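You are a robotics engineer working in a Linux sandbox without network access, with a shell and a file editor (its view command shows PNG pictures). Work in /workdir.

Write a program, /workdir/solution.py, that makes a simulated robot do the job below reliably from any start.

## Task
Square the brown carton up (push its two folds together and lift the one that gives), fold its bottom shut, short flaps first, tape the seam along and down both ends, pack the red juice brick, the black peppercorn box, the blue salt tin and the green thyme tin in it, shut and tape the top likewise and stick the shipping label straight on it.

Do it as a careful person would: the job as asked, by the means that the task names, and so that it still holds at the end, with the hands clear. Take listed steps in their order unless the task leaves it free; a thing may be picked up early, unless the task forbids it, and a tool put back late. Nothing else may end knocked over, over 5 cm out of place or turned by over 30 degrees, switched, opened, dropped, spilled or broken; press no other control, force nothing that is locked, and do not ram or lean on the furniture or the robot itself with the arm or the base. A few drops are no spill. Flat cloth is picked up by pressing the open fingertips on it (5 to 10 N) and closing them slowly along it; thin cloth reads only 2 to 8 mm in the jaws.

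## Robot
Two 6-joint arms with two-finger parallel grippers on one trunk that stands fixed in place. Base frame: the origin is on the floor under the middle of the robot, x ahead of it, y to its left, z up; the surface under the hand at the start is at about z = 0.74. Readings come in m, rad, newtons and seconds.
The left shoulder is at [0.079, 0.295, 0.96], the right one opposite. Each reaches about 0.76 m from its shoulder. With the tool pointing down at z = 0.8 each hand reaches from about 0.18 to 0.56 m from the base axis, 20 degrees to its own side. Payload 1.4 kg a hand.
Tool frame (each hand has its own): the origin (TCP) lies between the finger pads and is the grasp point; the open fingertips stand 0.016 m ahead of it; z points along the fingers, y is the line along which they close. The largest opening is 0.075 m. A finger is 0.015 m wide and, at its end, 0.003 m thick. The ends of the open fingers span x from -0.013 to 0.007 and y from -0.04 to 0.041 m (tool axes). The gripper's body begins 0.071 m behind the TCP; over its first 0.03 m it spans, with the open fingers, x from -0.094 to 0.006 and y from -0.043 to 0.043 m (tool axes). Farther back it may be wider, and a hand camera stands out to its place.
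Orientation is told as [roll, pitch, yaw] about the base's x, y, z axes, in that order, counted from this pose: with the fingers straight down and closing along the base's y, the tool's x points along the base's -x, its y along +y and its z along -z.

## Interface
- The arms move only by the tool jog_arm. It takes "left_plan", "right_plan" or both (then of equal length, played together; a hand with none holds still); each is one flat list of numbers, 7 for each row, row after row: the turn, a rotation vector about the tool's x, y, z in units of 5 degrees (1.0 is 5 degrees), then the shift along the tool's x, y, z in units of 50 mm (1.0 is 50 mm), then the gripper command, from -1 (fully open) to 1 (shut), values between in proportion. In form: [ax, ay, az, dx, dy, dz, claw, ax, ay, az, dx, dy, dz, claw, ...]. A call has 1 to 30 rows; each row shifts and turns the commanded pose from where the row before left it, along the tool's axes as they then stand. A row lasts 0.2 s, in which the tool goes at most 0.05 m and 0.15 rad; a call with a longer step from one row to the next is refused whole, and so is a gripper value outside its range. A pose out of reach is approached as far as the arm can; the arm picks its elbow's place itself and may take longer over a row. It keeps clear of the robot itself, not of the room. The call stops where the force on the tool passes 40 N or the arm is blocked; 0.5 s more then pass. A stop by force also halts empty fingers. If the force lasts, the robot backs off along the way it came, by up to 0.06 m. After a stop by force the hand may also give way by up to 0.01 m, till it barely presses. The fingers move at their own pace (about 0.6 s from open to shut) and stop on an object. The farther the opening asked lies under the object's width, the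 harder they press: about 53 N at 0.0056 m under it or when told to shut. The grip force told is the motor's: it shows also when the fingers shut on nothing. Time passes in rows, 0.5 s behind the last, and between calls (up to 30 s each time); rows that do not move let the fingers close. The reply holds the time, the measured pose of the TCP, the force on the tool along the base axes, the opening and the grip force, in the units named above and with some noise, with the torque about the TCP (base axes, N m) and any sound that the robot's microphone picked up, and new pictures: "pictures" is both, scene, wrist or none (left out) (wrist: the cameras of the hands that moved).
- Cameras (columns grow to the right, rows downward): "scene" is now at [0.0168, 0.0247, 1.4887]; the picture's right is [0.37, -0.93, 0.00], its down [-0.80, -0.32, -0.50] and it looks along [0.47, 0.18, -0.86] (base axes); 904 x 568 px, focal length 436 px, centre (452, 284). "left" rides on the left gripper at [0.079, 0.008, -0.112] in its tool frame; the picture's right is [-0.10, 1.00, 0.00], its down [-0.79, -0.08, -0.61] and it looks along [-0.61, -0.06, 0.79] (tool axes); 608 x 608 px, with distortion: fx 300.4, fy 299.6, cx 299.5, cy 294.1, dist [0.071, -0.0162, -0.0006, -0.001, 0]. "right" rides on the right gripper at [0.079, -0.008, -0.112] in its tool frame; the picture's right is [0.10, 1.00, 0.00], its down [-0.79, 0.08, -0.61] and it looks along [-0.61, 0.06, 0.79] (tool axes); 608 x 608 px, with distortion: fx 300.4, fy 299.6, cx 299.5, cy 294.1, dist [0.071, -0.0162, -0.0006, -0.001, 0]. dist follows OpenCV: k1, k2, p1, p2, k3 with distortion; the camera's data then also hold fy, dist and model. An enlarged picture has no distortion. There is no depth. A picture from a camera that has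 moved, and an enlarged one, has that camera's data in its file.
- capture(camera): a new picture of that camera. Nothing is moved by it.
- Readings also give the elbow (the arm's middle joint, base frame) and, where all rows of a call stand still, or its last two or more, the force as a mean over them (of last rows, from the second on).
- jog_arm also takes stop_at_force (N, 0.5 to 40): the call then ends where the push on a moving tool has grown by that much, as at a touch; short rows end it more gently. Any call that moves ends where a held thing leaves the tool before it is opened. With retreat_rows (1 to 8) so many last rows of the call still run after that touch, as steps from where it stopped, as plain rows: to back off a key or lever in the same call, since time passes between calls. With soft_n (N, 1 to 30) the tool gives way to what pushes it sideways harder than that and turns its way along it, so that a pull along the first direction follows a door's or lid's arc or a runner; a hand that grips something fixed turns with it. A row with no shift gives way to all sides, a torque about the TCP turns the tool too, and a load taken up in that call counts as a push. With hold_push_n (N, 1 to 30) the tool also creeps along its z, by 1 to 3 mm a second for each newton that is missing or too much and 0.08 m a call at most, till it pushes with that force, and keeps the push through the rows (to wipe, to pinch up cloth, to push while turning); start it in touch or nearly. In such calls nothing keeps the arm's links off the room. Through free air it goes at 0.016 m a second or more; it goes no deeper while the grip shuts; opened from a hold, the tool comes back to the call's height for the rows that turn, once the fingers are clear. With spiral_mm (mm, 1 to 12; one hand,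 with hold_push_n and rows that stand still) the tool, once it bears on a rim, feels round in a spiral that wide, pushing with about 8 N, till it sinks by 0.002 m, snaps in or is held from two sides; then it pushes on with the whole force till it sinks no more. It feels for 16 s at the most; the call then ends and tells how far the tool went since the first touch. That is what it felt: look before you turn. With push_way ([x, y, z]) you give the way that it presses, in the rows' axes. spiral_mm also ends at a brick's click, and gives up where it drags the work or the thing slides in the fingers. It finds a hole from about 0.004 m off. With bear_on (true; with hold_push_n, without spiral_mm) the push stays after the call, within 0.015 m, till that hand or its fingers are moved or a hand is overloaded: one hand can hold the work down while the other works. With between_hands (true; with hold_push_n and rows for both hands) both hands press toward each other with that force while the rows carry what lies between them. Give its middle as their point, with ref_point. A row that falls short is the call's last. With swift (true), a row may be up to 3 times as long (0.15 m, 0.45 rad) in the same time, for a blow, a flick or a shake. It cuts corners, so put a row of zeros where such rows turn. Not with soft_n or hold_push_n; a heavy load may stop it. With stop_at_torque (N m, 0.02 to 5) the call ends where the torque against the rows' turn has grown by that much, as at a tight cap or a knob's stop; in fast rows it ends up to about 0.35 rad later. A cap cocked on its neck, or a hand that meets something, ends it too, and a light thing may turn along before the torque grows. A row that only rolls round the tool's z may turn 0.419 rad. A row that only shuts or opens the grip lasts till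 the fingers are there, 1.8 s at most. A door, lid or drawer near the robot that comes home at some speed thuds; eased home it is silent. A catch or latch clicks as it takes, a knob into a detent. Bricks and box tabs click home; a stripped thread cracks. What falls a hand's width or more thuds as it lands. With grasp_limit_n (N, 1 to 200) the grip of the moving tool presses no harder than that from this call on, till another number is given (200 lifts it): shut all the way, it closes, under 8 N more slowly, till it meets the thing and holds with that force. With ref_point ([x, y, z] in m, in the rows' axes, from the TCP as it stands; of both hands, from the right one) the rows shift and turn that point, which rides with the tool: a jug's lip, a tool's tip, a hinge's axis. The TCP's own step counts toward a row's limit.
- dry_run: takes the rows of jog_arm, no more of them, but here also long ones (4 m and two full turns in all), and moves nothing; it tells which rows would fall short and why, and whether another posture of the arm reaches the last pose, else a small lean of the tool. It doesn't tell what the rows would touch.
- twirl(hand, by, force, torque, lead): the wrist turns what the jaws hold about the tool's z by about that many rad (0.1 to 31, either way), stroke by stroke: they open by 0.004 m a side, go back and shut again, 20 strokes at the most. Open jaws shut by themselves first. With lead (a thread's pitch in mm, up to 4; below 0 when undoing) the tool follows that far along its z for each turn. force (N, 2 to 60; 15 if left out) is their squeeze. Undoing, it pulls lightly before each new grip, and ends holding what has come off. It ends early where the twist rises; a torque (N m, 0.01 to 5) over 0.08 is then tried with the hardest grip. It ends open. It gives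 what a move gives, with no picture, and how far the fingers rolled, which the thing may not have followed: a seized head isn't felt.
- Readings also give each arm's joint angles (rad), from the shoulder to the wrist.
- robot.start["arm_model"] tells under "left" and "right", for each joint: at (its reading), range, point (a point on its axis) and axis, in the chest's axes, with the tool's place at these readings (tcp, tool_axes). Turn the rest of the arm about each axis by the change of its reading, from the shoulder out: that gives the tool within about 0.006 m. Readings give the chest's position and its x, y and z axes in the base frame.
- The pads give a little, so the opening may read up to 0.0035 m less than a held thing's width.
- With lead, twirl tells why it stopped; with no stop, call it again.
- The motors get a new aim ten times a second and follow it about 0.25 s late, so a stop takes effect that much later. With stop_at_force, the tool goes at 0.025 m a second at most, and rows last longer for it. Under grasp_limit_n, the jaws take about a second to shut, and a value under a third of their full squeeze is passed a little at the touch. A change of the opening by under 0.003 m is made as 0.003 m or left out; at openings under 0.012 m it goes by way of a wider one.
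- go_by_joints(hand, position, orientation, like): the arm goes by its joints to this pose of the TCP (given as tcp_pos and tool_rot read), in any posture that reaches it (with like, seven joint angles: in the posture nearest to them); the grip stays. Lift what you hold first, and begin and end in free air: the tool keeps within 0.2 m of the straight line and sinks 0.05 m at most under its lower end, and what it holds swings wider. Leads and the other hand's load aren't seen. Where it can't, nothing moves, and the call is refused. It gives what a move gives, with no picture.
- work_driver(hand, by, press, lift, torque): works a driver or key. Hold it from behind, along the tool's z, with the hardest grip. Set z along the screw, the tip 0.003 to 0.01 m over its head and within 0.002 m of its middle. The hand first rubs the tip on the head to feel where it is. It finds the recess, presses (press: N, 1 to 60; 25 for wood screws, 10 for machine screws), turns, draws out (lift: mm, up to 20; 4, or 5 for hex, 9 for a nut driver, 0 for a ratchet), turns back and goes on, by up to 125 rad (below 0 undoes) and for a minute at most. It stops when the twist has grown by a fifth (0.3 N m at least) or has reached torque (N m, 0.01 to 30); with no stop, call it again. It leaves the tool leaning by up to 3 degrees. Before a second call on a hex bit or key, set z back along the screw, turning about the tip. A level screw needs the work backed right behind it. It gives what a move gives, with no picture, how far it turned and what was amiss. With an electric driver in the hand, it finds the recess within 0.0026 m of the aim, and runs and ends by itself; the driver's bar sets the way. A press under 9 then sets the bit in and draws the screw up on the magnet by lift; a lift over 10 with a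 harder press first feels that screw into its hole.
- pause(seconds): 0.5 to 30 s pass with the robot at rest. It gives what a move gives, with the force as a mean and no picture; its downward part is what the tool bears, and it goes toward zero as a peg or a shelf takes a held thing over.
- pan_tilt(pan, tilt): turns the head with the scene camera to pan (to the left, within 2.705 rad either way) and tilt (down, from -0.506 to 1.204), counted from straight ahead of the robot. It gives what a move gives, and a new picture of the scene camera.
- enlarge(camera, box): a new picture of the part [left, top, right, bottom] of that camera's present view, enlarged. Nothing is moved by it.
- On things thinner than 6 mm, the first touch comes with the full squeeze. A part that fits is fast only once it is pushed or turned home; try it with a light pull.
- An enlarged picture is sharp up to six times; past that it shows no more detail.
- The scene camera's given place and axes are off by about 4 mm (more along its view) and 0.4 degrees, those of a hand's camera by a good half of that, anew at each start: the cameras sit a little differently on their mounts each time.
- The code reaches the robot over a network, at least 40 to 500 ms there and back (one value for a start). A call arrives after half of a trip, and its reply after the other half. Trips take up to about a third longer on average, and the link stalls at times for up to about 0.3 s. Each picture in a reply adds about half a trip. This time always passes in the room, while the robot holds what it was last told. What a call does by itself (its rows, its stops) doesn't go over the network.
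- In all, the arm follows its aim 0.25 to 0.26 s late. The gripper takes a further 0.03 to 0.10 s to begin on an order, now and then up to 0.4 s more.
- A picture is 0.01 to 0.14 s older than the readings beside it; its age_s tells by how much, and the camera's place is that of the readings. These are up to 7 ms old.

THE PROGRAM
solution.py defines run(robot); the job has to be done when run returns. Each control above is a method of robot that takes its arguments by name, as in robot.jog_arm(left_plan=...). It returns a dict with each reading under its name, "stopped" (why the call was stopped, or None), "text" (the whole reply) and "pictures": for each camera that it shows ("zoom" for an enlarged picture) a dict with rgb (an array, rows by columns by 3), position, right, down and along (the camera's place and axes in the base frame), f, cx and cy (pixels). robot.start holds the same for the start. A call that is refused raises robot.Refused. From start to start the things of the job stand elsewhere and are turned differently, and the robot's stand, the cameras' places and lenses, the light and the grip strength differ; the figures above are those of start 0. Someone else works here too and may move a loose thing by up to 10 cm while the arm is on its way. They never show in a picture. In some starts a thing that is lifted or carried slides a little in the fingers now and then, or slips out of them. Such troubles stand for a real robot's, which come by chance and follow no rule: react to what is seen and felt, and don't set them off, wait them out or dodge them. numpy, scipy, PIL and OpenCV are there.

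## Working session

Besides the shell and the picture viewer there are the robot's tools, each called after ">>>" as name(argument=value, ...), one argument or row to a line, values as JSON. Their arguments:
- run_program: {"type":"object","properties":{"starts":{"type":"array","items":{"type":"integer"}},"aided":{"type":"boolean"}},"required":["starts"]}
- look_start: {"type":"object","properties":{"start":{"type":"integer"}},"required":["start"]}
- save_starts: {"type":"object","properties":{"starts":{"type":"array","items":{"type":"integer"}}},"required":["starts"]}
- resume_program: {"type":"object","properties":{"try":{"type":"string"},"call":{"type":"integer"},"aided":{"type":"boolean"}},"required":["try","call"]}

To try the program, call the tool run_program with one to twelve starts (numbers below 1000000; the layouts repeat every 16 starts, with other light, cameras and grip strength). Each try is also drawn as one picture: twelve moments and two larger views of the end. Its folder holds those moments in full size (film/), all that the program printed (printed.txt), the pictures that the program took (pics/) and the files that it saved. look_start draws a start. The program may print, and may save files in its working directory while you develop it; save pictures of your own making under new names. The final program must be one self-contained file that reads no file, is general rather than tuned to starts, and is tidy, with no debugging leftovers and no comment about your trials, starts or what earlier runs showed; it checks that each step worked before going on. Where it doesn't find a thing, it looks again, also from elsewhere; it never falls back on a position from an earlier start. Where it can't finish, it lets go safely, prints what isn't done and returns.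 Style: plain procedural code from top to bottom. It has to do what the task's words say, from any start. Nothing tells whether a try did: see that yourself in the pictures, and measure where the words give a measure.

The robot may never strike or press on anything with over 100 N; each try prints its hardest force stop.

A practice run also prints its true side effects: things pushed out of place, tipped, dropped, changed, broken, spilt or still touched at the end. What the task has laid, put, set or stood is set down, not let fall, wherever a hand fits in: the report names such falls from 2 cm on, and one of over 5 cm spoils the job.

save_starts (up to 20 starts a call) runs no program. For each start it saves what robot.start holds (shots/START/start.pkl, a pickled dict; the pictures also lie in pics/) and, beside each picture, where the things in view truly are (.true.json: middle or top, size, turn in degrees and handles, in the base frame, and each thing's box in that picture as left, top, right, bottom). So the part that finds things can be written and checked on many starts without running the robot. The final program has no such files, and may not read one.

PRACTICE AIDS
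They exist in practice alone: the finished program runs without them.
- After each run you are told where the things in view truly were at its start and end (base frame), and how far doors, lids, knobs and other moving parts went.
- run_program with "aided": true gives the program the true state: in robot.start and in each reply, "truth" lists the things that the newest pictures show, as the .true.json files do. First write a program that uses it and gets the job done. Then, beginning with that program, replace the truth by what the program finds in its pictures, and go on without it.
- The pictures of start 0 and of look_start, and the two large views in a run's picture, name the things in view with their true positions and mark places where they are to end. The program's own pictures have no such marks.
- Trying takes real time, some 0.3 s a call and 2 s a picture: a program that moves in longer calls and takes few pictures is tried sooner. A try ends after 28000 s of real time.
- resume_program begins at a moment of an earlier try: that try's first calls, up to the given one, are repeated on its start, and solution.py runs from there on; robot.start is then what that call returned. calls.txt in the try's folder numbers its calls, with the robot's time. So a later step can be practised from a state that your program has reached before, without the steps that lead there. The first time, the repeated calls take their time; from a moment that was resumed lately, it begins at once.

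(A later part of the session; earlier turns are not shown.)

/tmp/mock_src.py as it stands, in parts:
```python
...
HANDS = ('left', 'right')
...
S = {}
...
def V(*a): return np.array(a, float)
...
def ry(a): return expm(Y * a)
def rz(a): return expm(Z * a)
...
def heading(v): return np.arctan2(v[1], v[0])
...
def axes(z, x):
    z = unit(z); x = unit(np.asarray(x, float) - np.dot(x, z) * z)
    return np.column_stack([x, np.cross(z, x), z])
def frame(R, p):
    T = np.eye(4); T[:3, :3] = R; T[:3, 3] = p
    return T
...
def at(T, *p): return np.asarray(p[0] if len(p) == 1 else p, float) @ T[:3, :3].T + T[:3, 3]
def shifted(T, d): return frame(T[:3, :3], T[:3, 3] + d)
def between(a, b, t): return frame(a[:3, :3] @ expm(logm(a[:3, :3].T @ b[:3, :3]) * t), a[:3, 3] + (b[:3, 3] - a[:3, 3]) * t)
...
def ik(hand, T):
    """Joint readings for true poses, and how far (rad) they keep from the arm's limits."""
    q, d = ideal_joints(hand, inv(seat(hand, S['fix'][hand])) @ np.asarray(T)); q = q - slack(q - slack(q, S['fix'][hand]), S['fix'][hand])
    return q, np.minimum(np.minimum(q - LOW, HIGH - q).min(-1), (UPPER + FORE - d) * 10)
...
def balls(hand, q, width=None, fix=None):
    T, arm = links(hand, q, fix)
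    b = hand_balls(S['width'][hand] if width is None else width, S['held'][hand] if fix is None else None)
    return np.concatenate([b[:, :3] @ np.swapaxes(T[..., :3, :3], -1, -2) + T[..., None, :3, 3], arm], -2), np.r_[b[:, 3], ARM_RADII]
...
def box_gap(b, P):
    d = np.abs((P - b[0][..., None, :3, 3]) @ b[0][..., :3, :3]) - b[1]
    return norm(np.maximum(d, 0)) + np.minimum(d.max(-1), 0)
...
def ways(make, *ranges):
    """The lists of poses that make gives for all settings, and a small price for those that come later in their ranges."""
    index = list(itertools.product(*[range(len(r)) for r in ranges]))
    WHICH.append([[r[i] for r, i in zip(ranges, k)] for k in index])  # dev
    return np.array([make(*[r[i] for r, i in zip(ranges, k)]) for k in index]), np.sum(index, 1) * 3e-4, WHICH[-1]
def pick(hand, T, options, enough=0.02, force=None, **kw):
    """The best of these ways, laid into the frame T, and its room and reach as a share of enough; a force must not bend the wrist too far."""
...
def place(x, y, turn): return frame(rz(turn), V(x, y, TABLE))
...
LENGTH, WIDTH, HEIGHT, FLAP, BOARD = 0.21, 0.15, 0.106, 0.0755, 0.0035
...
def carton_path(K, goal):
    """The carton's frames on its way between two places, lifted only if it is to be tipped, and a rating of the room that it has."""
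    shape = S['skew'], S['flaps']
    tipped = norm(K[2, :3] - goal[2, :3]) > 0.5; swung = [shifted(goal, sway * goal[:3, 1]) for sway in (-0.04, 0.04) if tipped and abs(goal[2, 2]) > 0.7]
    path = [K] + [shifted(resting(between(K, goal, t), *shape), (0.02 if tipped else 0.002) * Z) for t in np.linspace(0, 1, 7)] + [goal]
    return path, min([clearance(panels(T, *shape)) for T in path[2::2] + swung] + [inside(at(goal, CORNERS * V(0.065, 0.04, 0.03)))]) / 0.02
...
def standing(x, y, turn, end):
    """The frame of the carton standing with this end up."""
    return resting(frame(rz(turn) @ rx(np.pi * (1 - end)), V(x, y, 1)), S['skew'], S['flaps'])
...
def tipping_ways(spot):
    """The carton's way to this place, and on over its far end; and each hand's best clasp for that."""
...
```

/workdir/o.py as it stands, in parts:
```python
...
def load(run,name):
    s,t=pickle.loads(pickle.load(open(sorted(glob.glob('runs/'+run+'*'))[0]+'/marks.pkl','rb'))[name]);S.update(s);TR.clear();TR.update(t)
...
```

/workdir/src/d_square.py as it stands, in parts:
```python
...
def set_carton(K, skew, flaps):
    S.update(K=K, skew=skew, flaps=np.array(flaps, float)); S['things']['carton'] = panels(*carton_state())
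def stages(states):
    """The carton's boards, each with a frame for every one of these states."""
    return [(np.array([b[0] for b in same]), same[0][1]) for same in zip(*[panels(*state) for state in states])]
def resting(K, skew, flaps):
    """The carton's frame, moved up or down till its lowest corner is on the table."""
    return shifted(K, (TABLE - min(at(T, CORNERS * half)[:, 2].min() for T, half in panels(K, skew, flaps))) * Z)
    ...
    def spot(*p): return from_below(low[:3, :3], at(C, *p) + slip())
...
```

```bash
cd /workdir && ls /tmp/mark_111* && cat > x41.py <<'E'
from o import *
def lm(tag):
    s=pickle.loads(pickle.load(open('/tmp/mark_%s.pkl'%tag,'rb')))[0];S.update(s)
lm('111_start89_s6');S['quiet']=True
print({k:np.round(v[:2,3],3) for k,v in S['at'].items()}, S['K'])
res=[]
for t in (6,0,-6,-12,-18,-24,-32,-40):
  print('turn',t)
  for x in (0.31,0.34,0.37,0.4,0.43,0.46):
    print(x,' '.join('%14s'%(','.join('%.1f'%max(r,-9) for _,r in tipping_ways(place(x,y,t*D)))) for y in (0,-0.03,-0.06,-0.09,-0.12)))
E
python x41.py
```

```text
/tmp/mark_111_start89_creased0.pkl
/tmp/mark_111_start89_locked0.pkl
/tmp/mark_111_start89_s2.pkl
/tmp/mark_111_start89_s3.pkl
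/tmp/mark_111_start89_s4.pkl
/tmp/mark_111_start89_s5.pkl
/tmp/mark_111_start89_s6.pkl
{'carton': array([ 0.251, -0.181]), 'table': array([ 0.344, -0.336]), 'leaflet': array([ 0.392, -0.467]), 'label': array([ 0.269, -0.41 ]), 'blue salt tin': array([ 0.22 , -0.566]), 'green thyme tin': array([ 0.238, -0.796]), 'black peppercorn box': array([ 0.15 , -0.708]), 'red juice brick': array([ 0.609, -0.283]), 'gun': array([ 0.016, -0.492])} [[-0.9063  0.4226  0.      0.405 ]
 [ 0.4226  0.9063  0.     -0.025 ]
 [ 0.      0.     -1.      0.8685]
 [ 0.      0.      0.      1.    ]]
turn 6
0.31   0.2,-9.0,0.6   0.2,-1.9,0.3  0.2,-1.9,-9.0  0.2,-1.5,-9.0  0.2,-1.5,-9.0
0.34   0.9,-5.3,0.2  0.9,-2.9,-9.0  0.9,-1.5,-9.0  0.9,-1.5,-9.0  0.9,-1.5,-9.0
0.37   2.2,-6.6,0.8  2.2,-4.2,-9.0  2.2,-1.9,-9.0  2.2,-1.5,-9.0  2.2,-1.5,-9.0
0.4  3.1,-8.4,-9.0  3.6,-6.1,-9.0  3.6,-3.5,-9.0  3.6,-1.6,-9.0  3.6,-1.5,-9.0
0.43  2.0,-9.0,-9.0  3.1,-7.1,-9.0  4.1,-4.7,-9.0  5.1,-2.3,-9.0  4.7,-1.5,-9.0
0.46  1.0,-9.0,-9.0  2.0,-9.0,-9.0  3.1,-6.4,-9.0  4.1,-4.2,-9.0  3.6,-2.3,-9.0
turn 0
0.31   0.5,-4.8,0.5   0.5,-2.8,0.1  0.5,-2.5,-9.0  0.5,-2.5,-9.0  0.5,-2.5,-9.0
0.34   1.2,-5.8,0.8   1.2,-4.1,0.6  1.2,-2.5,-9.0  1.2,-2.5,-9.0  1.2,-2.5,-9.0
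0.37   2.5,-7.2,0.9   2.5,-5.9,0.3  2.5,-3.7,-9.0  2.5,-2.5,-9.0  2.5,-2.5,-9.0
0.4   3.2,-8.9,1.0  4.0,-7.1,-9.0  4.0,-4.9,-9.0  4.0,-3.1,-9.0  4.0,-2.5,-9.0
0.43   2.1,-9.0,0.9  3.2,-8.2,-9.0  4.2,-5.9,-9.0  5.3,-3.5,-9.0  4.6,-2.8,-9.0
0.46  1.0,-9.0,-9.0  2.1,-9.0,-9.0  3.2,-7.8,-9.0  4.2,-5.4,-9.0  3.6,-3.4,-9.0
turn -6
0.31   0.4,-4.6,0.2  0.4,-3.4,-9.0  0.4,-3.4,-9.0  0.4,-3.4,-9.0  0.4,-3.4,-9.0
0.34   0.9,-6.5,0.5   0.9,-4.6,0.6   0.9,-3.4,0.1  0.9,-3.4,-9.0  0.9,-3.4,-9.0
0.37   2.3,-7.5,0.8   2.3,-6.3,0.8  2.3,-4.5,-9.0  2.3,-3.4,-9.0  2.3,-3.4,-9.0
0.4   3.3,-9.0,0.8   3.8,-7.6,0.8  3.8,-5.7,-9.0  3.8,-4.0,-9.0  3.8,-3.4,-9.0
0.43   2.3,-9.0,0.8   3.3,-9.0,0.6  4.4,-7.5,-9.0  5.3,-5.4,-9.0  4.5,-3.9,-9.0
0.46   1.2,-9.0,0.8  2.3,-9.0,-9.0  3.3,-9.0,-9.0  4.4,-7.3,-9.0  3.6,-5.1,-9.0
turn -12
0.31  0.1,-5.3,-9.0  0.1,-4.7,-9.0  0.1,-4.7,-9.0  0.1,-4.7,-9.0  0.1,-4.7,-9.0
0.34   0.7,-7.2,0.2   0.7,-4.8,0.2  0.7,-4.7,-9.0  0.7,-4.7,-9.0  0.7,-4.7,-9.0
0.37   2.0,-8.1,0.5   2.0,-6.6,0.5   2.0,-4.8,0.6   2.0,-4.5,0.2  2.0,-4.5,-9.0
0.4   3.5,-9.0,0.5   3.5,-7.9,0.5   3.5,-6.1,0.5  3.5,-4.8,-9.0  3.5,-4.5,-9.0
0.43   2.5,-9.0,0.5   3.6,-9.0,0.5   4.6,-7.9,0.2  5.0,-6.0,-9.0  4.6,-4.6,-9.0
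0.46   1.5,-9.0,0.5   2.5,-9.0,0.5   3.6,-9.0,0.2  4.6,-7.8,-9.0  3.6,-5.8,-9.0
turn -18
0.31 -0.1,-9.0,-9.0 -0.1,-9.0,-9.0 -0.1,-9.0,-9.0 -0.1,-9.0,-9.0 -0.1,-9.0,-9.0
0.34  0.6,-9.0,-9.0  0.6,-9.0,-9.0  0.6,-9.0,-9.0  0.6,-9.0,-9.0  0.6,-9.0,-9.0
0.37   1.9,-9.0,0.8   1.9,-9.0,0.2   1.9,-9.0,0.2  1.9,-9.0,-9.0  1.9,-9.0,-9.0
0.4   3.3,-9.0,0.8   3.3,-9.0,0.4   3.3,-9.0,0.4   3.3,-9.0,0.4  3.3,-9.0,-9.0
0.43   2.8,-9.0,0.7   3.9,-9.0,0.4   4.8,-9.0,0.4   4.8,-9.0,0.4  4.7,-9.0,-9.0
0.46   1.8,-9.0,0.7   2.8,-9.0,0.4   3.9,-9.0,0.4   4.8,-9.0,0.4  3.6,-9.0,-9.0
turn -24
0.31 -0.2,-9.0,-9.0 -0.2,-9.0,-9.0 -0.2,-9.0,-9.0 -0.2,-9.0,-9.0 -0.2,-9.0,-9.0
0.34  0.6,-9.0,-9.0  0.6,-9.0,-9.0  0.6,-9.0,-9.0  0.6,-9.0,-9.0  0.6,-9.0,-9.0
0.37   1.8,-9.0,0.2  1.8,-9.0,-9.0  1.8,-9.0,-9.0  1.8,-9.0,-9.0  1.8,-9.0,-9.0
0.4   3.3,-9.0,0.4   3.3,-9.0,0.6   3.3,-9.0,0.3   3.3,-9.0,0.3  3.3,-9.0,-0.3
0.43   3.2,-9.0,0.8   4.3,-9.0,0.7   4.8,-9.0,0.3   4.8,-9.0,0.3   4.8,-9.0,0.1
0.46   2.1,-9.0,0.8   3.2,-9.0,0.7   4.3,-9.0,0.4   4.9,-9.0,0.2   3.8,-9.0,0.2
turn -32
0.31 -0.2,-9.0,-9.0 -0.2,-9.0,-9.0 -0.2,-9.0,-9.0 -0.2,-9.0,-9.0 -0.2,-9.0,-9.0
0.34  0.6,-9.0,-9.0  0.6,-9.0,-9.0  0.6,-9.0,-9.0  0.6,-9.0,-9.0  0.6,-9.0,-9.0
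0.37  1.9,-9.0,-9.0  1.9,-9.0,-9.0  1.9,-9.0,-9.0  1.9,-9.0,-9.0  1.9,-9.0,-9.0
0.4  3.3,-9.0,-9.0  3.3,-9.0,-9.0  3.3,-9.0,-9.0   3.3,-9.0,0.1  3.3,-9.0,-9.0
0.43  3.8,-9.0,-9.0  4.8,-9.0,-9.0   4.8,-9.0,0.1   4.8,-9.0,0.2  4.8,-9.0,-9.0
0.46   2.7,-9.0,0.1   3.8,-9.0,0.2   4.9,-9.0,0.2   5.1,-9.0,0.2  4.2,-9.0,-9.0
turn -40
0.31 -0.1,-9.0,-9.0 -0.1,-9.0,-9.0 -0.1,-9.0,-9.0 -0.1,-9.0,-9.0 -0.1,-9.0,-9.0
0.34  0.7,-9.0,-9.0  0.7,-9.0,-9.0  0.7,-9.0,-9.0  0.7,-9.0,-9.0  0.7,-9.0,-9.0
0.37  2.1,-9.0,-9.0  2.1,-9.0,-9.0  2.1,-9.0,-9.0  2.1,-9.0,-9.0  2.1,-9.0,-9.0
0.4  3.6,-9.0,-9.0  3.6,-9.0,-9.0  3.6,-9.0,-9.0  3.6,-9.0,-9.0  3.6,-9.0,-9.0
0.43  4.5,-9.0,-9.0  5.0,-9.0,-9.0  5.0,-9.0,-9.0  5.0,-9.0,-9.0  5.0,-9.0,-9.0
0.46  3.4,-9.0,-9.0  4.5,-9.0,-9.0  5.6,-9.0,-9.0  5.5,-9.0,-9.0  4.6,-9.0,-9.0
```

```bash
cd /workdir; cat > x41.py <<'E'
from o import *
def lm(tag):
    s=pickle.loads(pickle.load(open('/tmp/mark_%s.pkl'%tag,'rb')))[0];S.update(s)
lm('111_start89_s6');S['quiet']=False
def clasp(side, way, slant, flip, along):
    z = V(np.cos(way * D), 0, np.sin(way * D)) * np.sin(slant * D) - side * np.cos(slant * D) * Y
    return frame(axes(z, flip * side * Y), V(along, side * (WIDTH / 2 + BOARD + 0.001), 0.01))
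def tipping_ways(spot):
    K = S['K']; ahead = np.sign(K[0, 0]); square = frame(rz(heading(spot[:3, 0]) - heading(ahead * K[:3, 0])) @ K[:3, :3], V(*spot[:2, 3], K[2, 3]))
    path, room = carton_path(square, resting(square @ frame(ry(-ahead * 90 * D), 0 * Z), S['skew'], S['flaps'])); yield path[-1], room
    first=frame(square[:3,:3],K[:3,3])
    moving=stages([(T,S['skew'],S['flaps']) for T in [K,K,*path,path[-1]]])
    for hand, side in zip(HANDS, np.sign(K[1, 1]) * V(1, -1)):
        def way(toward, slant, flip):
            T = clasp(side, toward, slant, flip, -0.03 * ahead); back = shifted(T, side * 0.03 * Y); W = [G @ T for G in path]
            return [K@back,K@T] + W + [path[-1] @ back]
        yield pick(hand, np.eye(4), ways(way, range(0, 360, 10), (14,25,35,45,55), (1,-1)), 0.012, width=0.04, skip=['arm'], touch=['carton'], tips=8, carton=moving)
for p in ((0.4,0,0),(0.37,0,0),(0.37,-0.03,-6),(0.4,-0.03,-12),(0.43,-0.03,-24)):
    print(p,[round(r,1) for _,r in tipping_ways(place(p[0],p[1],p[2]*D))])
E
python x41.py
```

```text
  chose left [150, 55, 1] -0.0509 {'reach': ((0.07), 9, [-0.4, 0.8, 1.1, 1.5, -0.7, 1.1]), 'table': ((-0.051), 11), 'carton': ((-0.009), 1)}
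  chose right [150, 45, 1] -0.001 {'reach': ((0.07), 0, [1.0, 0.2, 3.0, -1.2, -0.5, -0.9]), 'plate': ((0.011), 0), 'carton': ((-0.001), 4)}
(0.4, 0, 0) [np.float64(3.2), np.float64(-4.2), np.float64(-0.1)]
  chose left [150, 55, 1] -0.0287 {'reach': ((0.11), 2, [-0.9, 0.1, 2.9, -1.1, 0.2, 1.1]), 'table': ((-0.029), 11), 'carton': ((-0.009), 1)}
  chose right [140, 35, 1] 0.0004 {'reach': ((0.0), 0, [0.8, 0.1, 3.0, -1.2, -0.1, -0.9]), 'carton': ((0.009), 4)}
(0.37, 0, 0) [np.float64(2.5), np.float64(-2.4), np.float64(0.0)]
  chose left [150, 55, 1] -0.0222 {'reach': ((0.05), 9, [-0.5, 0.8, 1.1, 1.5, -0.7, 1.1]), 'table': ((-0.022), 0), 'carton': ((-0.009), 1)}
  chose right [140, 45, 1] 0.0022 {'reach': ((0.06), 2, [0.6, -0.1, 3.0, -0.9, 0.2, -1.1]), 'carton': ((0.002), 9)}
(0.37, -0.03, -6) [np.float64(2.3), np.float64(-1.9), np.float64(0.2)]
  chose left [160, 55, 1] -0.0248 {'reach': ((0.03), 2, [-0.7, 0.5, 2.8, -1.5, -0.1, 1.4]), 'table': ((-0.025), 11), 'carton': ((-0.01), 2), 'self': ((0.007), 2)}
  chose right [130, 35, 1] 0.0068 {'reach': ((0.07), 0, [0.7, -0.1, 3.0, -0.9, 0.1, -0.8]), 'carton': ((0.009), 9)}
(0.4, -0.03, -12) [np.float64(3.5), np.float64(-2.1), np.float64(0.6)]
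  chose left [170, 55, -1] -1.0071 {'reach': ((-0.07), 11, [-0.2, 1.1, 0.7, 1.6, -0.5, -1.4]), 'table': ((-0.112), 11)}
  chose right [100, 14, 1] 0.0085 {'reach': ((0.08), 11, [-0.1, 0.7, 2.4, -1.2, 1.5, 1.1])}
(0.43, -0.03, -24) [np.float64(4.3), np.float64(-83.9), np.float64(0.7)]
```

```bash
cd /workdir && grep -n "'table'" src/c_find.py | cut -c1-330; cat > x41.py <<'E'
from o import *
def lm(tag):
    s=pickle.loads(pickle.load(open('/tmp/mark_%s.pkl'%tag,'rb')))[0];S.update(s)
lm('111_start89_s6');S['quiet']=True
for T,h in S['things']['table']: print(np.round(T[:3,3],3),np.round(h,3))
K0=S['K']
for t in (0,6,12,18,24,30):
  print('turn',t)
  for x in (0.28,0.31,0.34,0.37,0.4):
    out=[]
    for y in (0.09,0.06,0.03,0,-0.03):
        set_carton(standing(x,y,(180+t)*D,0),S['skew'],S['flaps'])
        out.append('%14s'%(','.join('%.1f'%max(r,-9) for _,r in tipping_ways(place(x,y,t*D)))))
    print(x,' '.join(out))
S['quiet']=False
for x,y,t in ((0.34,0,6),(0.34,0.03,18)):
    set_carton(standing(x,y,(180+t)*D,0),S['skew'],S['flaps']);r=list(tipping_ways(place(x,y,t*D)))
    q=ik('left',r[1][0])[0];P_,rad=balls('left',q,0.04);g=np.min([box_gap(b,P_)-rad for b in S['things']['table']],0);print(np.round(g.min(1),3),g.argmin(1),len(rad));print(np.round(q,2))
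E
python x41.py
```

```text
27:KINDS = {'table': ('grey', 0, [TOP], solids([TOP]), np.arange(-60, 61, 2.5), [box(offset(0, 0, -0.1), 4, 4, 0.2), box(offset(0, 0.625, 0), 4, 0.3, 4), box(offset(0.5, 0, 0), 0.3, 4, 4), box(offset(0, -1.005, 0), 0.7, 1, 0.085)]),
48:    others = [b for n in S['at'] if n not in (name, 'table') for b in solids(S['things'][n])]
58:    doubts = {'carton': [half_turn], 'table': [offset(-0.05, 0, 0), offset(0.05, 0, 0)], 'leaflet': [offset(-0.09, 0, 0)]}.get(name, [])
84:        q = Q[np.minimum(gap(hand, Q, skip=['arm']), 0.045).argmax() if 'table' in S['at'] else 7]
91:    for x, y in ((-0.15, -0.3), (-0.2, 0.3), (0.1, -0.1), (-0.2, 0), (0.1, 0.3)) * ('table' in S['at']):
92:        pics = look_at(at(S['at']['table'], x, y, 0))
98:SEEN = {'table': 0.45, 'leaflet': 0.5, 'carton': 0.4, 'label': 0.7, 'gun': 0.75}
101:    T, half = (S['at']['table'], TOP[1] - 0.03) if name != 'table' and 'table' in S['at'] else (place(0.45, -0.15, 0), V(0.35, 0.4))
169:    for name in ('table', 'leaflet', 'label'): hunt(name, pics)
[ 0.344 -0.336  0.64 ] [2.  2.  0.1]
[0.785 0.106 0.74 ] [2.   0.15 2.  ]
[ 0.698 -0.69   0.74 ] [0.15 2.   2.  ]
[-0.366 -1.048  0.74 ] [0.35  0.5   0.042]
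turn 0
0.28  -2.3,-9.0,0.8  -1.2,-9.0,0.2  -0.7,-9.0,0.2 -0.7,-9.0,-9.0 -0.7,-9.0,-9.0
0.31  -1.2,-9.0,0.9  -0.2,-9.0,0.5   0.5,-7.6,0.5   0.5,-4.8,0.5   0.5,-2.8,0.1
0.34  -0.2,-9.0,0.8   0.9,-9.0,0.7   1.2,-7.3,0.8   1.2,-5.8,0.8   1.2,-4.1,0.6
0.37   0.9,-9.0,1.0   1.9,-9.0,0.8   2.5,-9.0,0.8   2.5,-7.2,0.9   2.5,-5.9,0.3
0.4  -0.0,-9.0,1.0   1.0,-9.0,1.0   2.1,-9.0,1.0   3.2,-8.9,1.0   4.0,-7.1,1.0
turn 6
0.28  -2.3,-9.0,0.5  -1.3,-9.0,0.5  -0.5,-9.0,0.5  -0.5,-9.0,0.0 -0.5,-9.0,-9.0
0.31  -1.3,-9.0,0.8  -0.2,-9.0,0.8   0.2,-9.0,0.8   0.2,-9.0,0.6  0.2,-1.3,-9.0
0.34  -0.2,-9.0,0.7   0.9,-9.0,0.7   0.9,-7.4,1.0   0.9,-5.3,0.2  0.9,-2.9,-9.0
0.37   0.9,-9.0,1.0   1.9,-9.0,1.0   2.2,-8.2,1.0   2.2,-6.6,0.8  2.2,-4.2,-9.0
0.4  -0.1,-9.0,1.0   0.9,-9.0,1.0   2.0,-9.0,1.0  3.1,-8.4,-9.0  3.6,-6.1,-9.0
turn 12
0.28  -2.3,-9.0,0.7  -1.3,-9.0,0.7  -0.8,-9.0,0.6 -0.8,-9.0,-9.0 -0.8,-9.0,-9.0
0.31  -1.3,-9.0,0.7  -0.2,-9.0,1.0  -0.0,-9.0,0.1 -0.0,-9.0,-9.0 -0.0,-9.0,-9.0
0.34  -0.2,-9.0,1.0   0.8,-9.0,0.9   0.8,-9.0,0.6  0.8,-3.9,-9.0  0.8,-0.3,-9.0
0.37   0.9,-9.0,1.0   1.9,-9.0,1.0   1.9,-7.6,0.0  1.9,-5.2,-9.0  1.9,-2.2,-9.0
0.4  -0.1,-9.0,1.0   0.9,-9.0,0.5  2.0,-8.9,-9.0  3.0,-7.1,-9.0  3.4,-4.1,-9.0
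turn 18
0.28  -2.3,-9.0,1.0  -1.2,-9.0,0.1 -1.0,-9.0,-9.0 -1.0,-9.0,-9.0 -1.0,-9.0,-9.0
0.31  -1.2,-9.0,0.6  -0.2,-9.0,0.4 -0.2,-9.0,-9.0 -0.2,-9.0,-9.0 -0.2,-9.0,-9.0
0.34  -0.2,-9.0,0.9   0.7,-9.0,0.2  0.7,-9.0,-9.0  0.7,-9.0,-9.0  0.7,-9.0,-9.0
0.37   0.9,-9.0,0.8  1.8,-9.0,-9.0  1.8,-6.0,-9.0  1.8,-2.2,-9.0  1.8,-0.1,-9.0
0.4 -0.1,-9.0,-9.0  1.0,-9.0,-9.0  2.0,-7.2,-9.0  3.1,-4.1,-9.0  3.2,-1.7,-9.0
turn 24
0.28  -2.2,-9.0,0.2  -1.2,-9.0,0.2 -1.1,-9.0,-9.0 -1.1,-9.0,-9.0 -1.1,-9.0,-9.0
0.31  -1.2,-9.0,0.4 -0.3,-9.0,-9.0 -0.3,-9.0,-9.0 -0.3,-9.0,-9.0 -0.3,-9.0,-9.0
0.34 -0.1,-9.0,-9.0  0.7,-9.0,-9.0  0.7,-9.0,-9.0  0.7,-9.0,-9.0  0.7,-9.0,-9.0
0.37  1.0,-9.0,-9.0  1.7,-9.0,-9.0  1.7,-9.0,-9.0  1.7,-9.0,-9.0  1.7,-9.0,-9.0
0.4  0.0,-9.0,-9.0  1.1,-7.4,-9.0  2.2,-3.9,-9.0  3.1,-1.7,-9.0   3.1,0.4,-9.0
turn 30
0.28 -2.1,-9.0,-9.0 -1.2,-9.0,-9.0 -1.2,-9.0,-9.0 -1.2,-9.0,-9.0 -1.2,-9.0,-9.0
0.31 -1.1,-9.0,-9.0 -0.4,-9.0,-9.0 -0.4,-9.0,-9.0 -0.4,-9.0,-9.0 -0.4,-9.0,-9.0
0.34 -0.0,-9.0,-9.0  0.7,-9.0,-9.0  0.7,-9.0,-9.0  0.7,-9.0,-9.0  0.7,-9.0,-9.0
0.37  1.0,-9.0,-9.0  1.8,-9.0,-9.0  1.8,-9.0,-9.0  1.8,-9.0,-9.0  1.8,-9.0,-9.0
0.4  0.2,-9.0,-9.0  1.3,-9.0,-9.0  2.4,-9.0,-9.0  3.2,-9.0,-9.0  3.2,-9.0,-9.0
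  chose left [110] -0.0641 {'reach': ((0.08), 10, [-0.2, 0.5, 2.3, -0.1, -1.5, -0.1]), 'table': ((-0.064), 11)}
  chose right [140] 0.0019 {'reach': ((0.02), 11, [0.1, 0.8, 1.6, 1.5, 1.3, -1.6])}
[ 0.052  0.052  0.052  0.072  0.06   0.038  0.015 -0.007 -0.027 -0.044 -0.044 -0.064] [28 28 28 28 49 49 49 49 49 49 49 49] 51
[[-0.2   0.1   2.97 -0.98 -1.1   0.87]
 [-0.35  0.19  2.95 -1.18 -0.97  0.72]
 [-0.35  0.19  2.95 -1.18 -0.97  0.72]
 [-0.35  0.03  2.93 -0.99 -0.97  0.72]
 [-0.31 -0.15  2.77 -0.56 -1.06  0.57]
 [-0.27 -0.14  2.62 -0.3  -1.15  0.43]
 [-0.24 -0.06  2.49 -0.13 -1.23  0.31]
 [-0.21  0.08  2.4  -0.03 -1.31  0.18]
 [-0.19  0.24  2.32  0.   -1.39  0.05]
 [-0.17  0.44  2.26 -0.03 -1.46 -0.1 ]
 [-0.17  0.51  2.27 -0.11 -1.46 -0.1 ]
 [-0.08  0.68  1.97  1.02 -1.45  0.89]]
  chose left [100] -1.0089 {'reach': ((-0.09), 0, [-0.2, -0.0, 3.1, -1.2, -1.0, 0.6]), 'table': ((-0.052), 11)}
  chose right [170] -1.0176 {'reach': ((-0.18), 1, [0.2, 0.8, 2.7, -1.7, 1.4, -1.6])}
[ 0.05   0.05   0.05   0.07   0.075  0.051  0.028  0.007 -0.008 -0.013 -0.016 -0.052] [28 28 28 28 49 49 49 49 49 49 44 49] 51
[[-0.19 -0.01  3.14 -1.16 -0.96  0.56]
 [-0.35  0.12  3.1  -1.32 -0.81  0.45]
 [-0.35  0.12  3.1  -1.32 -0.81  0.45]
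 [-0.35 -0.13  3.07 -1.05 -0.81  0.45]
 [-0.28 -0.32  2.93 -0.64 -0.94  0.27]
 [-0.22 -0.31  2.81 -0.47 -1.05  0.09]
 [-0.17 -0.21  2.72 -0.43 -1.16 -0.1 ]
 [-0.12 -0.06  2.68 -0.51 -1.26 -0.32]
 [-0.09  0.16  2.68 -0.78 -1.34 -0.63]
 [-0.07  0.51  2.68 -1.35 -1.4  -1.1 ]
 [-0.07  0.63  2.66 -1.45 -1.4  -1.1 ]
 [ 0.03  0.44  2.6  -0.53 -1.5  -0.43]]
```

```bash
cd /workdir && cat > x41.py <<'E'
from o import *
def lm(tag):
    s=pickle.loads(pickle.load(open('/tmp/mark_%s.pkl'%tag,'rb')))[0];S.update(s)
lm('111_start89_s6');S['quiet']=True
def clasp(side, way, along,slant=14):
    z = V(np.cos(way * D), 0, np.sin(way * D)) * np.sin(slant * D) - side * np.cos(slant * D) * Y
    return frame(axes(z, side * Y), V(along, side * (WIDTH / 2 + BOARD + 0.001), 0.01))
def tipping_ways(spot):
    K = S['K']; ahead = np.sign(K[0, 0]); square = frame(rz(heading(spot[:3, 0]) - heading(ahead * K[:3, 0])) @ K[:3, :3], V(*spot[:2, 3], K[2, 3]))
    path, room = carton_path(square, resting(square @ frame(ry(-ahead * 90 * D), 0 * Z), S['skew'], S['flaps'])); yield path[-1], room
    for hand, side in zip(HANDS, np.sign(K[1, 1]) * V(1, -1)):
        def way(toward,share):
            T = clasp(side, toward, -0.03 * ahead); back = shifted(T, side * 0.03 * Y); W = [frame(between(square,G,share)[:3,:3]@T[:3,:3],at(G,T[:3,3])) for G in path]
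            return [frame(W[0][:3, :3], at(K, p[:3, 3])) for p in (back, T)] + W + [shifted(W[-1],side*0.03*path[-1][:3,1])]
        yield pick(hand, np.eye(4), ways(way, range(0, 360, 10),(1,0.5,0) if hand=='left' else (1,)), 0.012, width=0.04, skip=['arm', 'carton'])
for t in (6,0,-6):
  print('turn',t)
  for x in (0.31,0.34,0.37,0.4):
    print(x,' '.join('%14s'%(','.join('%.1f'%max(r,-9) for _,r in tipping_ways(place(x,y,t*D)))) for y in (0.02,0,-0.02,-0.04)))
S['quiet']=False
r=list(tipping_ways(place(0.34,-0.02,0)))
q=ik('left',r[1][0])[0];P_,rad=balls('left',q,0.04);g=np.min([box_gap(b,P_)-rad for b in S['things']['table']],0);print(np.round(g.min(1),3),g.argmin(1),len(rad));print(np.round(q,2))
E
python x41.py
```

```text
turn 6
0.31   0.2,-3.1,0.8   0.2,-3.1,0.6  0.2,-1.9,-9.0  0.2,-1.9,-9.0
0.34   0.9,-1.5,1.0   0.9,-1.5,0.2   0.9,-1.5,0.3  0.9,-1.5,-9.0
0.37   2.2,-1.5,0.5   2.2,-1.5,0.8  2.2,-1.5,-9.0  2.2,-1.5,-9.0
0.4   2.4,-1.5,1.0  3.1,-1.5,-9.0  3.6,-1.5,-9.0  3.6,-1.5,-9.0
turn 0
0.31   0.5,-2.5,0.4   0.5,-2.5,0.5   0.5,-2.5,0.0  0.5,-2.5,-9.0
0.34   1.2,-2.5,0.7   1.2,-2.5,0.8   1.2,-2.5,0.5   1.2,-2.5,0.3
0.37   2.5,-2.5,0.7   2.5,-2.5,0.9   2.5,-2.5,1.0  2.5,-2.5,-9.0
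0.4   2.5,-3.3,1.0   3.2,-2.5,1.0   3.9,-2.5,0.2  4.0,-2.5,-9.0
turn -6
0.31   0.4,-3.4,0.1   0.4,-3.4,0.2   0.4,-3.4,0.2  0.4,-3.4,-9.0
0.34   0.9,-3.4,0.5   0.9,-3.4,0.5   0.9,-3.4,0.5   0.9,-3.4,0.1
0.37   2.3,-3.8,0.6   2.3,-3.4,0.8   2.3,-3.4,0.8   2.3,-3.4,0.9
0.4   2.6,-5.1,0.8   3.3,-3.8,0.8   3.8,-3.4,0.8   3.8,-3.4,0.4
  chose left [120, 0.5] -0.0303 {'table': ((-0.03), 0)}
  chose right [140, 1] 0.0061 {'reach': ((0.06), 2, [0.2, 0.5, 3.0, -1.5, 1.2, -1.2]), 'self': ((0.008), 2)}
[-0.03   0.     0.056  0.072  0.074  0.064  0.052  0.038  0.023  0.008  0.008 -0.023] [49 28 28 28 49 49 49 49 49 49 49 49] 51
[[-0.17  0.43  2.42 -0.67 -1.19  1.15]
 [-0.26  0.44  2.47 -0.86 -1.11  1.02]
 [-0.39  0.28  2.89 -1.22 -1.    0.9 ]
 [-0.39  0.13  2.88 -1.06 -1.    0.9 ]
 [-0.37 -0.09  2.78 -0.7  -1.04  0.82]
 [-0.35 -0.16  2.68 -0.46 -1.08  0.76]
 [-0.34 -0.15  2.58 -0.3  -1.12  0.7 ]
 [-0.32 -0.08  2.51 -0.21 -1.16  0.65]
 [-0.3   0.03  2.45 -0.18 -1.2   0.6 ]
 [-0.28  0.17  2.4  -0.18 -1.24  0.57]
 [-0.28  0.24  2.43 -0.27 -1.24  0.57]
 [-0.18  0.24  2.37  0.09 -1.29  0.87]]
```

```bash
cd /workdir && cat > x41.py <<'E'
from o import *
def lm(tag):
    s=pickle.loads(pickle.load(open('/tmp/mark_%s.pkl'%tag,'rb')))[0];S.update(s)
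lm('111_start89_s6');S['quiet']=True
def clasp(side, way, along,slant=14,flip=1):
    z = V(np.cos(way * D), 0, np.sin(way * D)) * np.sin(slant * D) - side * np.cos(slant * D) * Y
    return frame(axes(z, flip*side * Y), V(along, side * (WIDTH / 2 + BOARD + 0.001), 0.01))
def tipping_ways(spot):
    K = S['K']; ahead = np.sign(K[0, 0]); square = frame(rz(heading(spot[:3, 0]) - heading(ahead * K[:3, 0])) @ K[:3, :3], V(*spot[:2, 3], K[2, 3]))
    path, room = carton_path(square, resting(square @ frame(ry(-ahead * 90 * D), 0 * Z), S['skew'], S['flaps'])); yield path[-1], room
    for hand, side in zip(HANDS, np.sign(K[1, 1]) * V(1, -1)):
        def way(toward,how):
            share,slant,flip=how
            T = clasp(side, toward, -0.03 * ahead,slant,flip); back = shifted(T, side * BACK * Y); W = [frame(between(square,G,share)[:3,:3]@T[:3,:3],at(G,T[:3,3])) for G in path]
            return [frame(W[0][:3, :3], at(K, p[:3, 3])) for p in (back, T)] + W + [shifted(W[-1],side*BACK*path[-1][:3,1])]
        yield pick(hand, np.eye(4), ways(way, range(0, 360, 10),HOW if hand=='left' else [(1,14,1)]), 0.012, width=0.04, skip=['arm', 'carton'])
for BACK in (0.03,0.02):
 for HOW in ([(0,14,1)],[(0,20,1)],[(0,25,1)],[(0,32,1)],[(0.5,32,1)],[(0,40,-1)],[(0,50,-1)]):
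  S['quiet']=True
  print(BACK,HOW,[(p,[round(float(max(r,-9)),1) for _,r in tipping_ways(place(p[0],p[1],p[2]*D))][1:]) for p in ((0.37,0,0),(0.4,0,0),(0.37,0,6),(0.37,-0.02,-6))])
  S['quiet']=False;g=tipping_ways(place(0.37,0,0));next(g);next(g)
E
python x41.py
```

```text
0.03 [(0, 14, 1)] [((0.37, 0, 0), [-2.5, 0.9]), ((0.4, 0, 0), [-2.5, 1.0]), ((0.37, 0, 6), [-1.5, 0.8]), ((0.37, -0.02, -6), [-3.4, 0.8])]
  chose left [120, (0, 14, 1)] -0.0303 {'table': ((-0.03), 0)}
0.03 [(0, 20, 1)] [((0.37, 0, 0), [-2.1, 0.9]), ((0.4, 0, 0), [-2.1, 1.0]), ((0.37, 0, 6), [-1.1, 0.8]), ((0.37, -0.02, -6), [-3.2, 0.8])]
  chose left [120, (0, 20, 1)] -0.0252 {'table': ((-0.025), 0)}
0.03 [(0, 25, 1)] [((0.37, 0, 0), [-1.8, 0.9]), ((0.4, 0, 0), [-1.8, 1.0]), ((0.37, 0, 6), [-0.6, 0.8]), ((0.37, -0.02, -6), [-2.7, 0.8])]
  chose left [110, (0, 25, 1)] -0.0221 {'table': ((-0.022), 0)}
0.03 [(0, 32, 1)] [((0.37, 0, 0), [-1.3, 0.9]), ((0.4, 0, 0), [-1.3, 1.0]), ((0.37, 0, 6), [-0.3, 0.8]), ((0.37, -0.02, -6), [-2.3, 0.8])]
  chose left [110, (0, 32, 1)] -0.0158 {'table': ((-0.016), 0)}
0.03 [(0.5, 32, 1)] [((0.37, 0, 0), [-1.3, 0.9]), ((0.4, 0, 0), [-1.3, 1.0]), ((0.37, 0, 6), [-0.2, 0.8]), ((0.37, -0.02, -6), [-2.2, 0.8])]
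  chose left [140, (0.5, 32, 1)] -0.0155 {'reach': ((0.09), 2, [-0.5, 0.1, 3.0, -1.2, -0.6, 1.2]), 'table': ((-0.015), 0)}
0.03 [(0, 40, -1)] [((0.37, 0, 0), [-0.4, 0.9]), ((0.4, 0, 0), [-0.4, 1.0]), ((0.37, 0, 6), [0.4, 0.8]), ((0.37, -0.02, -6), [-2.0, 0.8])]
  chose left [150, (0, 40, -1)] -0.0045 {'reach': ((0.01), 2, [-0.3, 0.6, 2.9, -1.5, -0.6, -1.7]), 'table': ((-0.004), 0), 'self': ((0.007), 2)}
0.03 [(0, 50, -1)] [((0.37, 0, 0), [1.0, 0.9]), ((0.4, 0, 0), [1.0, 1.0]), ((0.37, 0, 6), [0.5, 0.8]), ((0.37, -0.02, -6), [0.5, 0.8])]
  chose left [140, (0, 50, -1)] 0.012 {}
0.02 [(0, 14, 1)] [((0.37, 0, 0), [-1.6, 0.9]), ((0.4, 0, 0), [-1.6, 1.0]), ((0.37, 0, 6), [-0.7, 1.0]), ((0.37, -0.02, -6), [-2.7, 0.8])]
  chose left [120, (0, 14, 1)] -0.0186 {'table': ((-0.019), 0)}
0.02 [(0, 20, 1)] [((0.37, 0, 0), [-1.3, 0.9]), ((0.4, 0, 0), [-1.3, 1.0]), ((0.37, 0, 6), [-0.2, 1.0]), ((0.37, -0.02, -6), [-2.2, 0.8])]
  chose left [120, (0, 20, 1)] -0.0158 {'table': ((-0.016), 0)}
0.02 [(0, 25, 1)] [((0.37, 0, 0), [-0.9, 0.9]), ((0.4, 0, 0), [-0.9, 1.0]), ((0.37, 0, 6), [0.1, 1.0]), ((0.37, -0.02, -6), [-1.9, 0.8])]
  chose left [110, (0, 25, 1)] -0.0107 {'table': ((-0.011), 0)}
0.02 [(0, 32, 1)] [((0.37, 0, 0), [-0.5, 0.9]), ((0.4, 0, 0), [-0.5, 1.0]), ((0.37, 0, 6), [0.5, 1.0]), ((0.37, -0.02, -6), [-1.5, 0.8])]
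  chose left [110, (0, 32, 1)] -0.0064 {'table': ((-0.006), 0)}
0.02 [(0.5, 32, 1)] [((0.37, 0, 0), [-0.5, 0.9]), ((0.4, 0, 0), [-0.5, 1.0]), ((0.37, 0, 6), [0.4, 1.0]), ((0.37, -0.02, -6), [-1.5, 0.8])]
  chose left [140, (0.5, 32, 1)] -0.0061 {'reach': ((0.09), 2, [-0.5, 0.1, 3.0, -1.2, -0.6, 1.2]), 'table': ((-0.006), 0)}
0.02 [(0, 40, -1)] [((0.37, 0, 0), [0.1, 0.9]), ((0.4, 0, 0), [0.5, 1.0]), ((0.37, 0, 6), [0.8, 1.0]), ((0.37, -0.02, -6), [-1.2, 0.8])]
  chose left [150, (0, 40, -1)] 0.0012 {'reach': ((0.01), 2, [-0.3, 0.6, 2.9, -1.5, -0.6, -1.7]), 'table': ((0.006), 0), 'self': ((0.007), 2)}
0.02 [(0, 50, -1)] [((0.37, 0, 0), [1.0, 0.9]), ((0.4, 0, 0), [1.0, 1.0]), ((0.37, 0, 6), [0.5, 1.0]), ((0.37, -0.02, -6), [1.0, 0.8])]
  chose left [140, (0, 50, -1)] 0.012 {}
```

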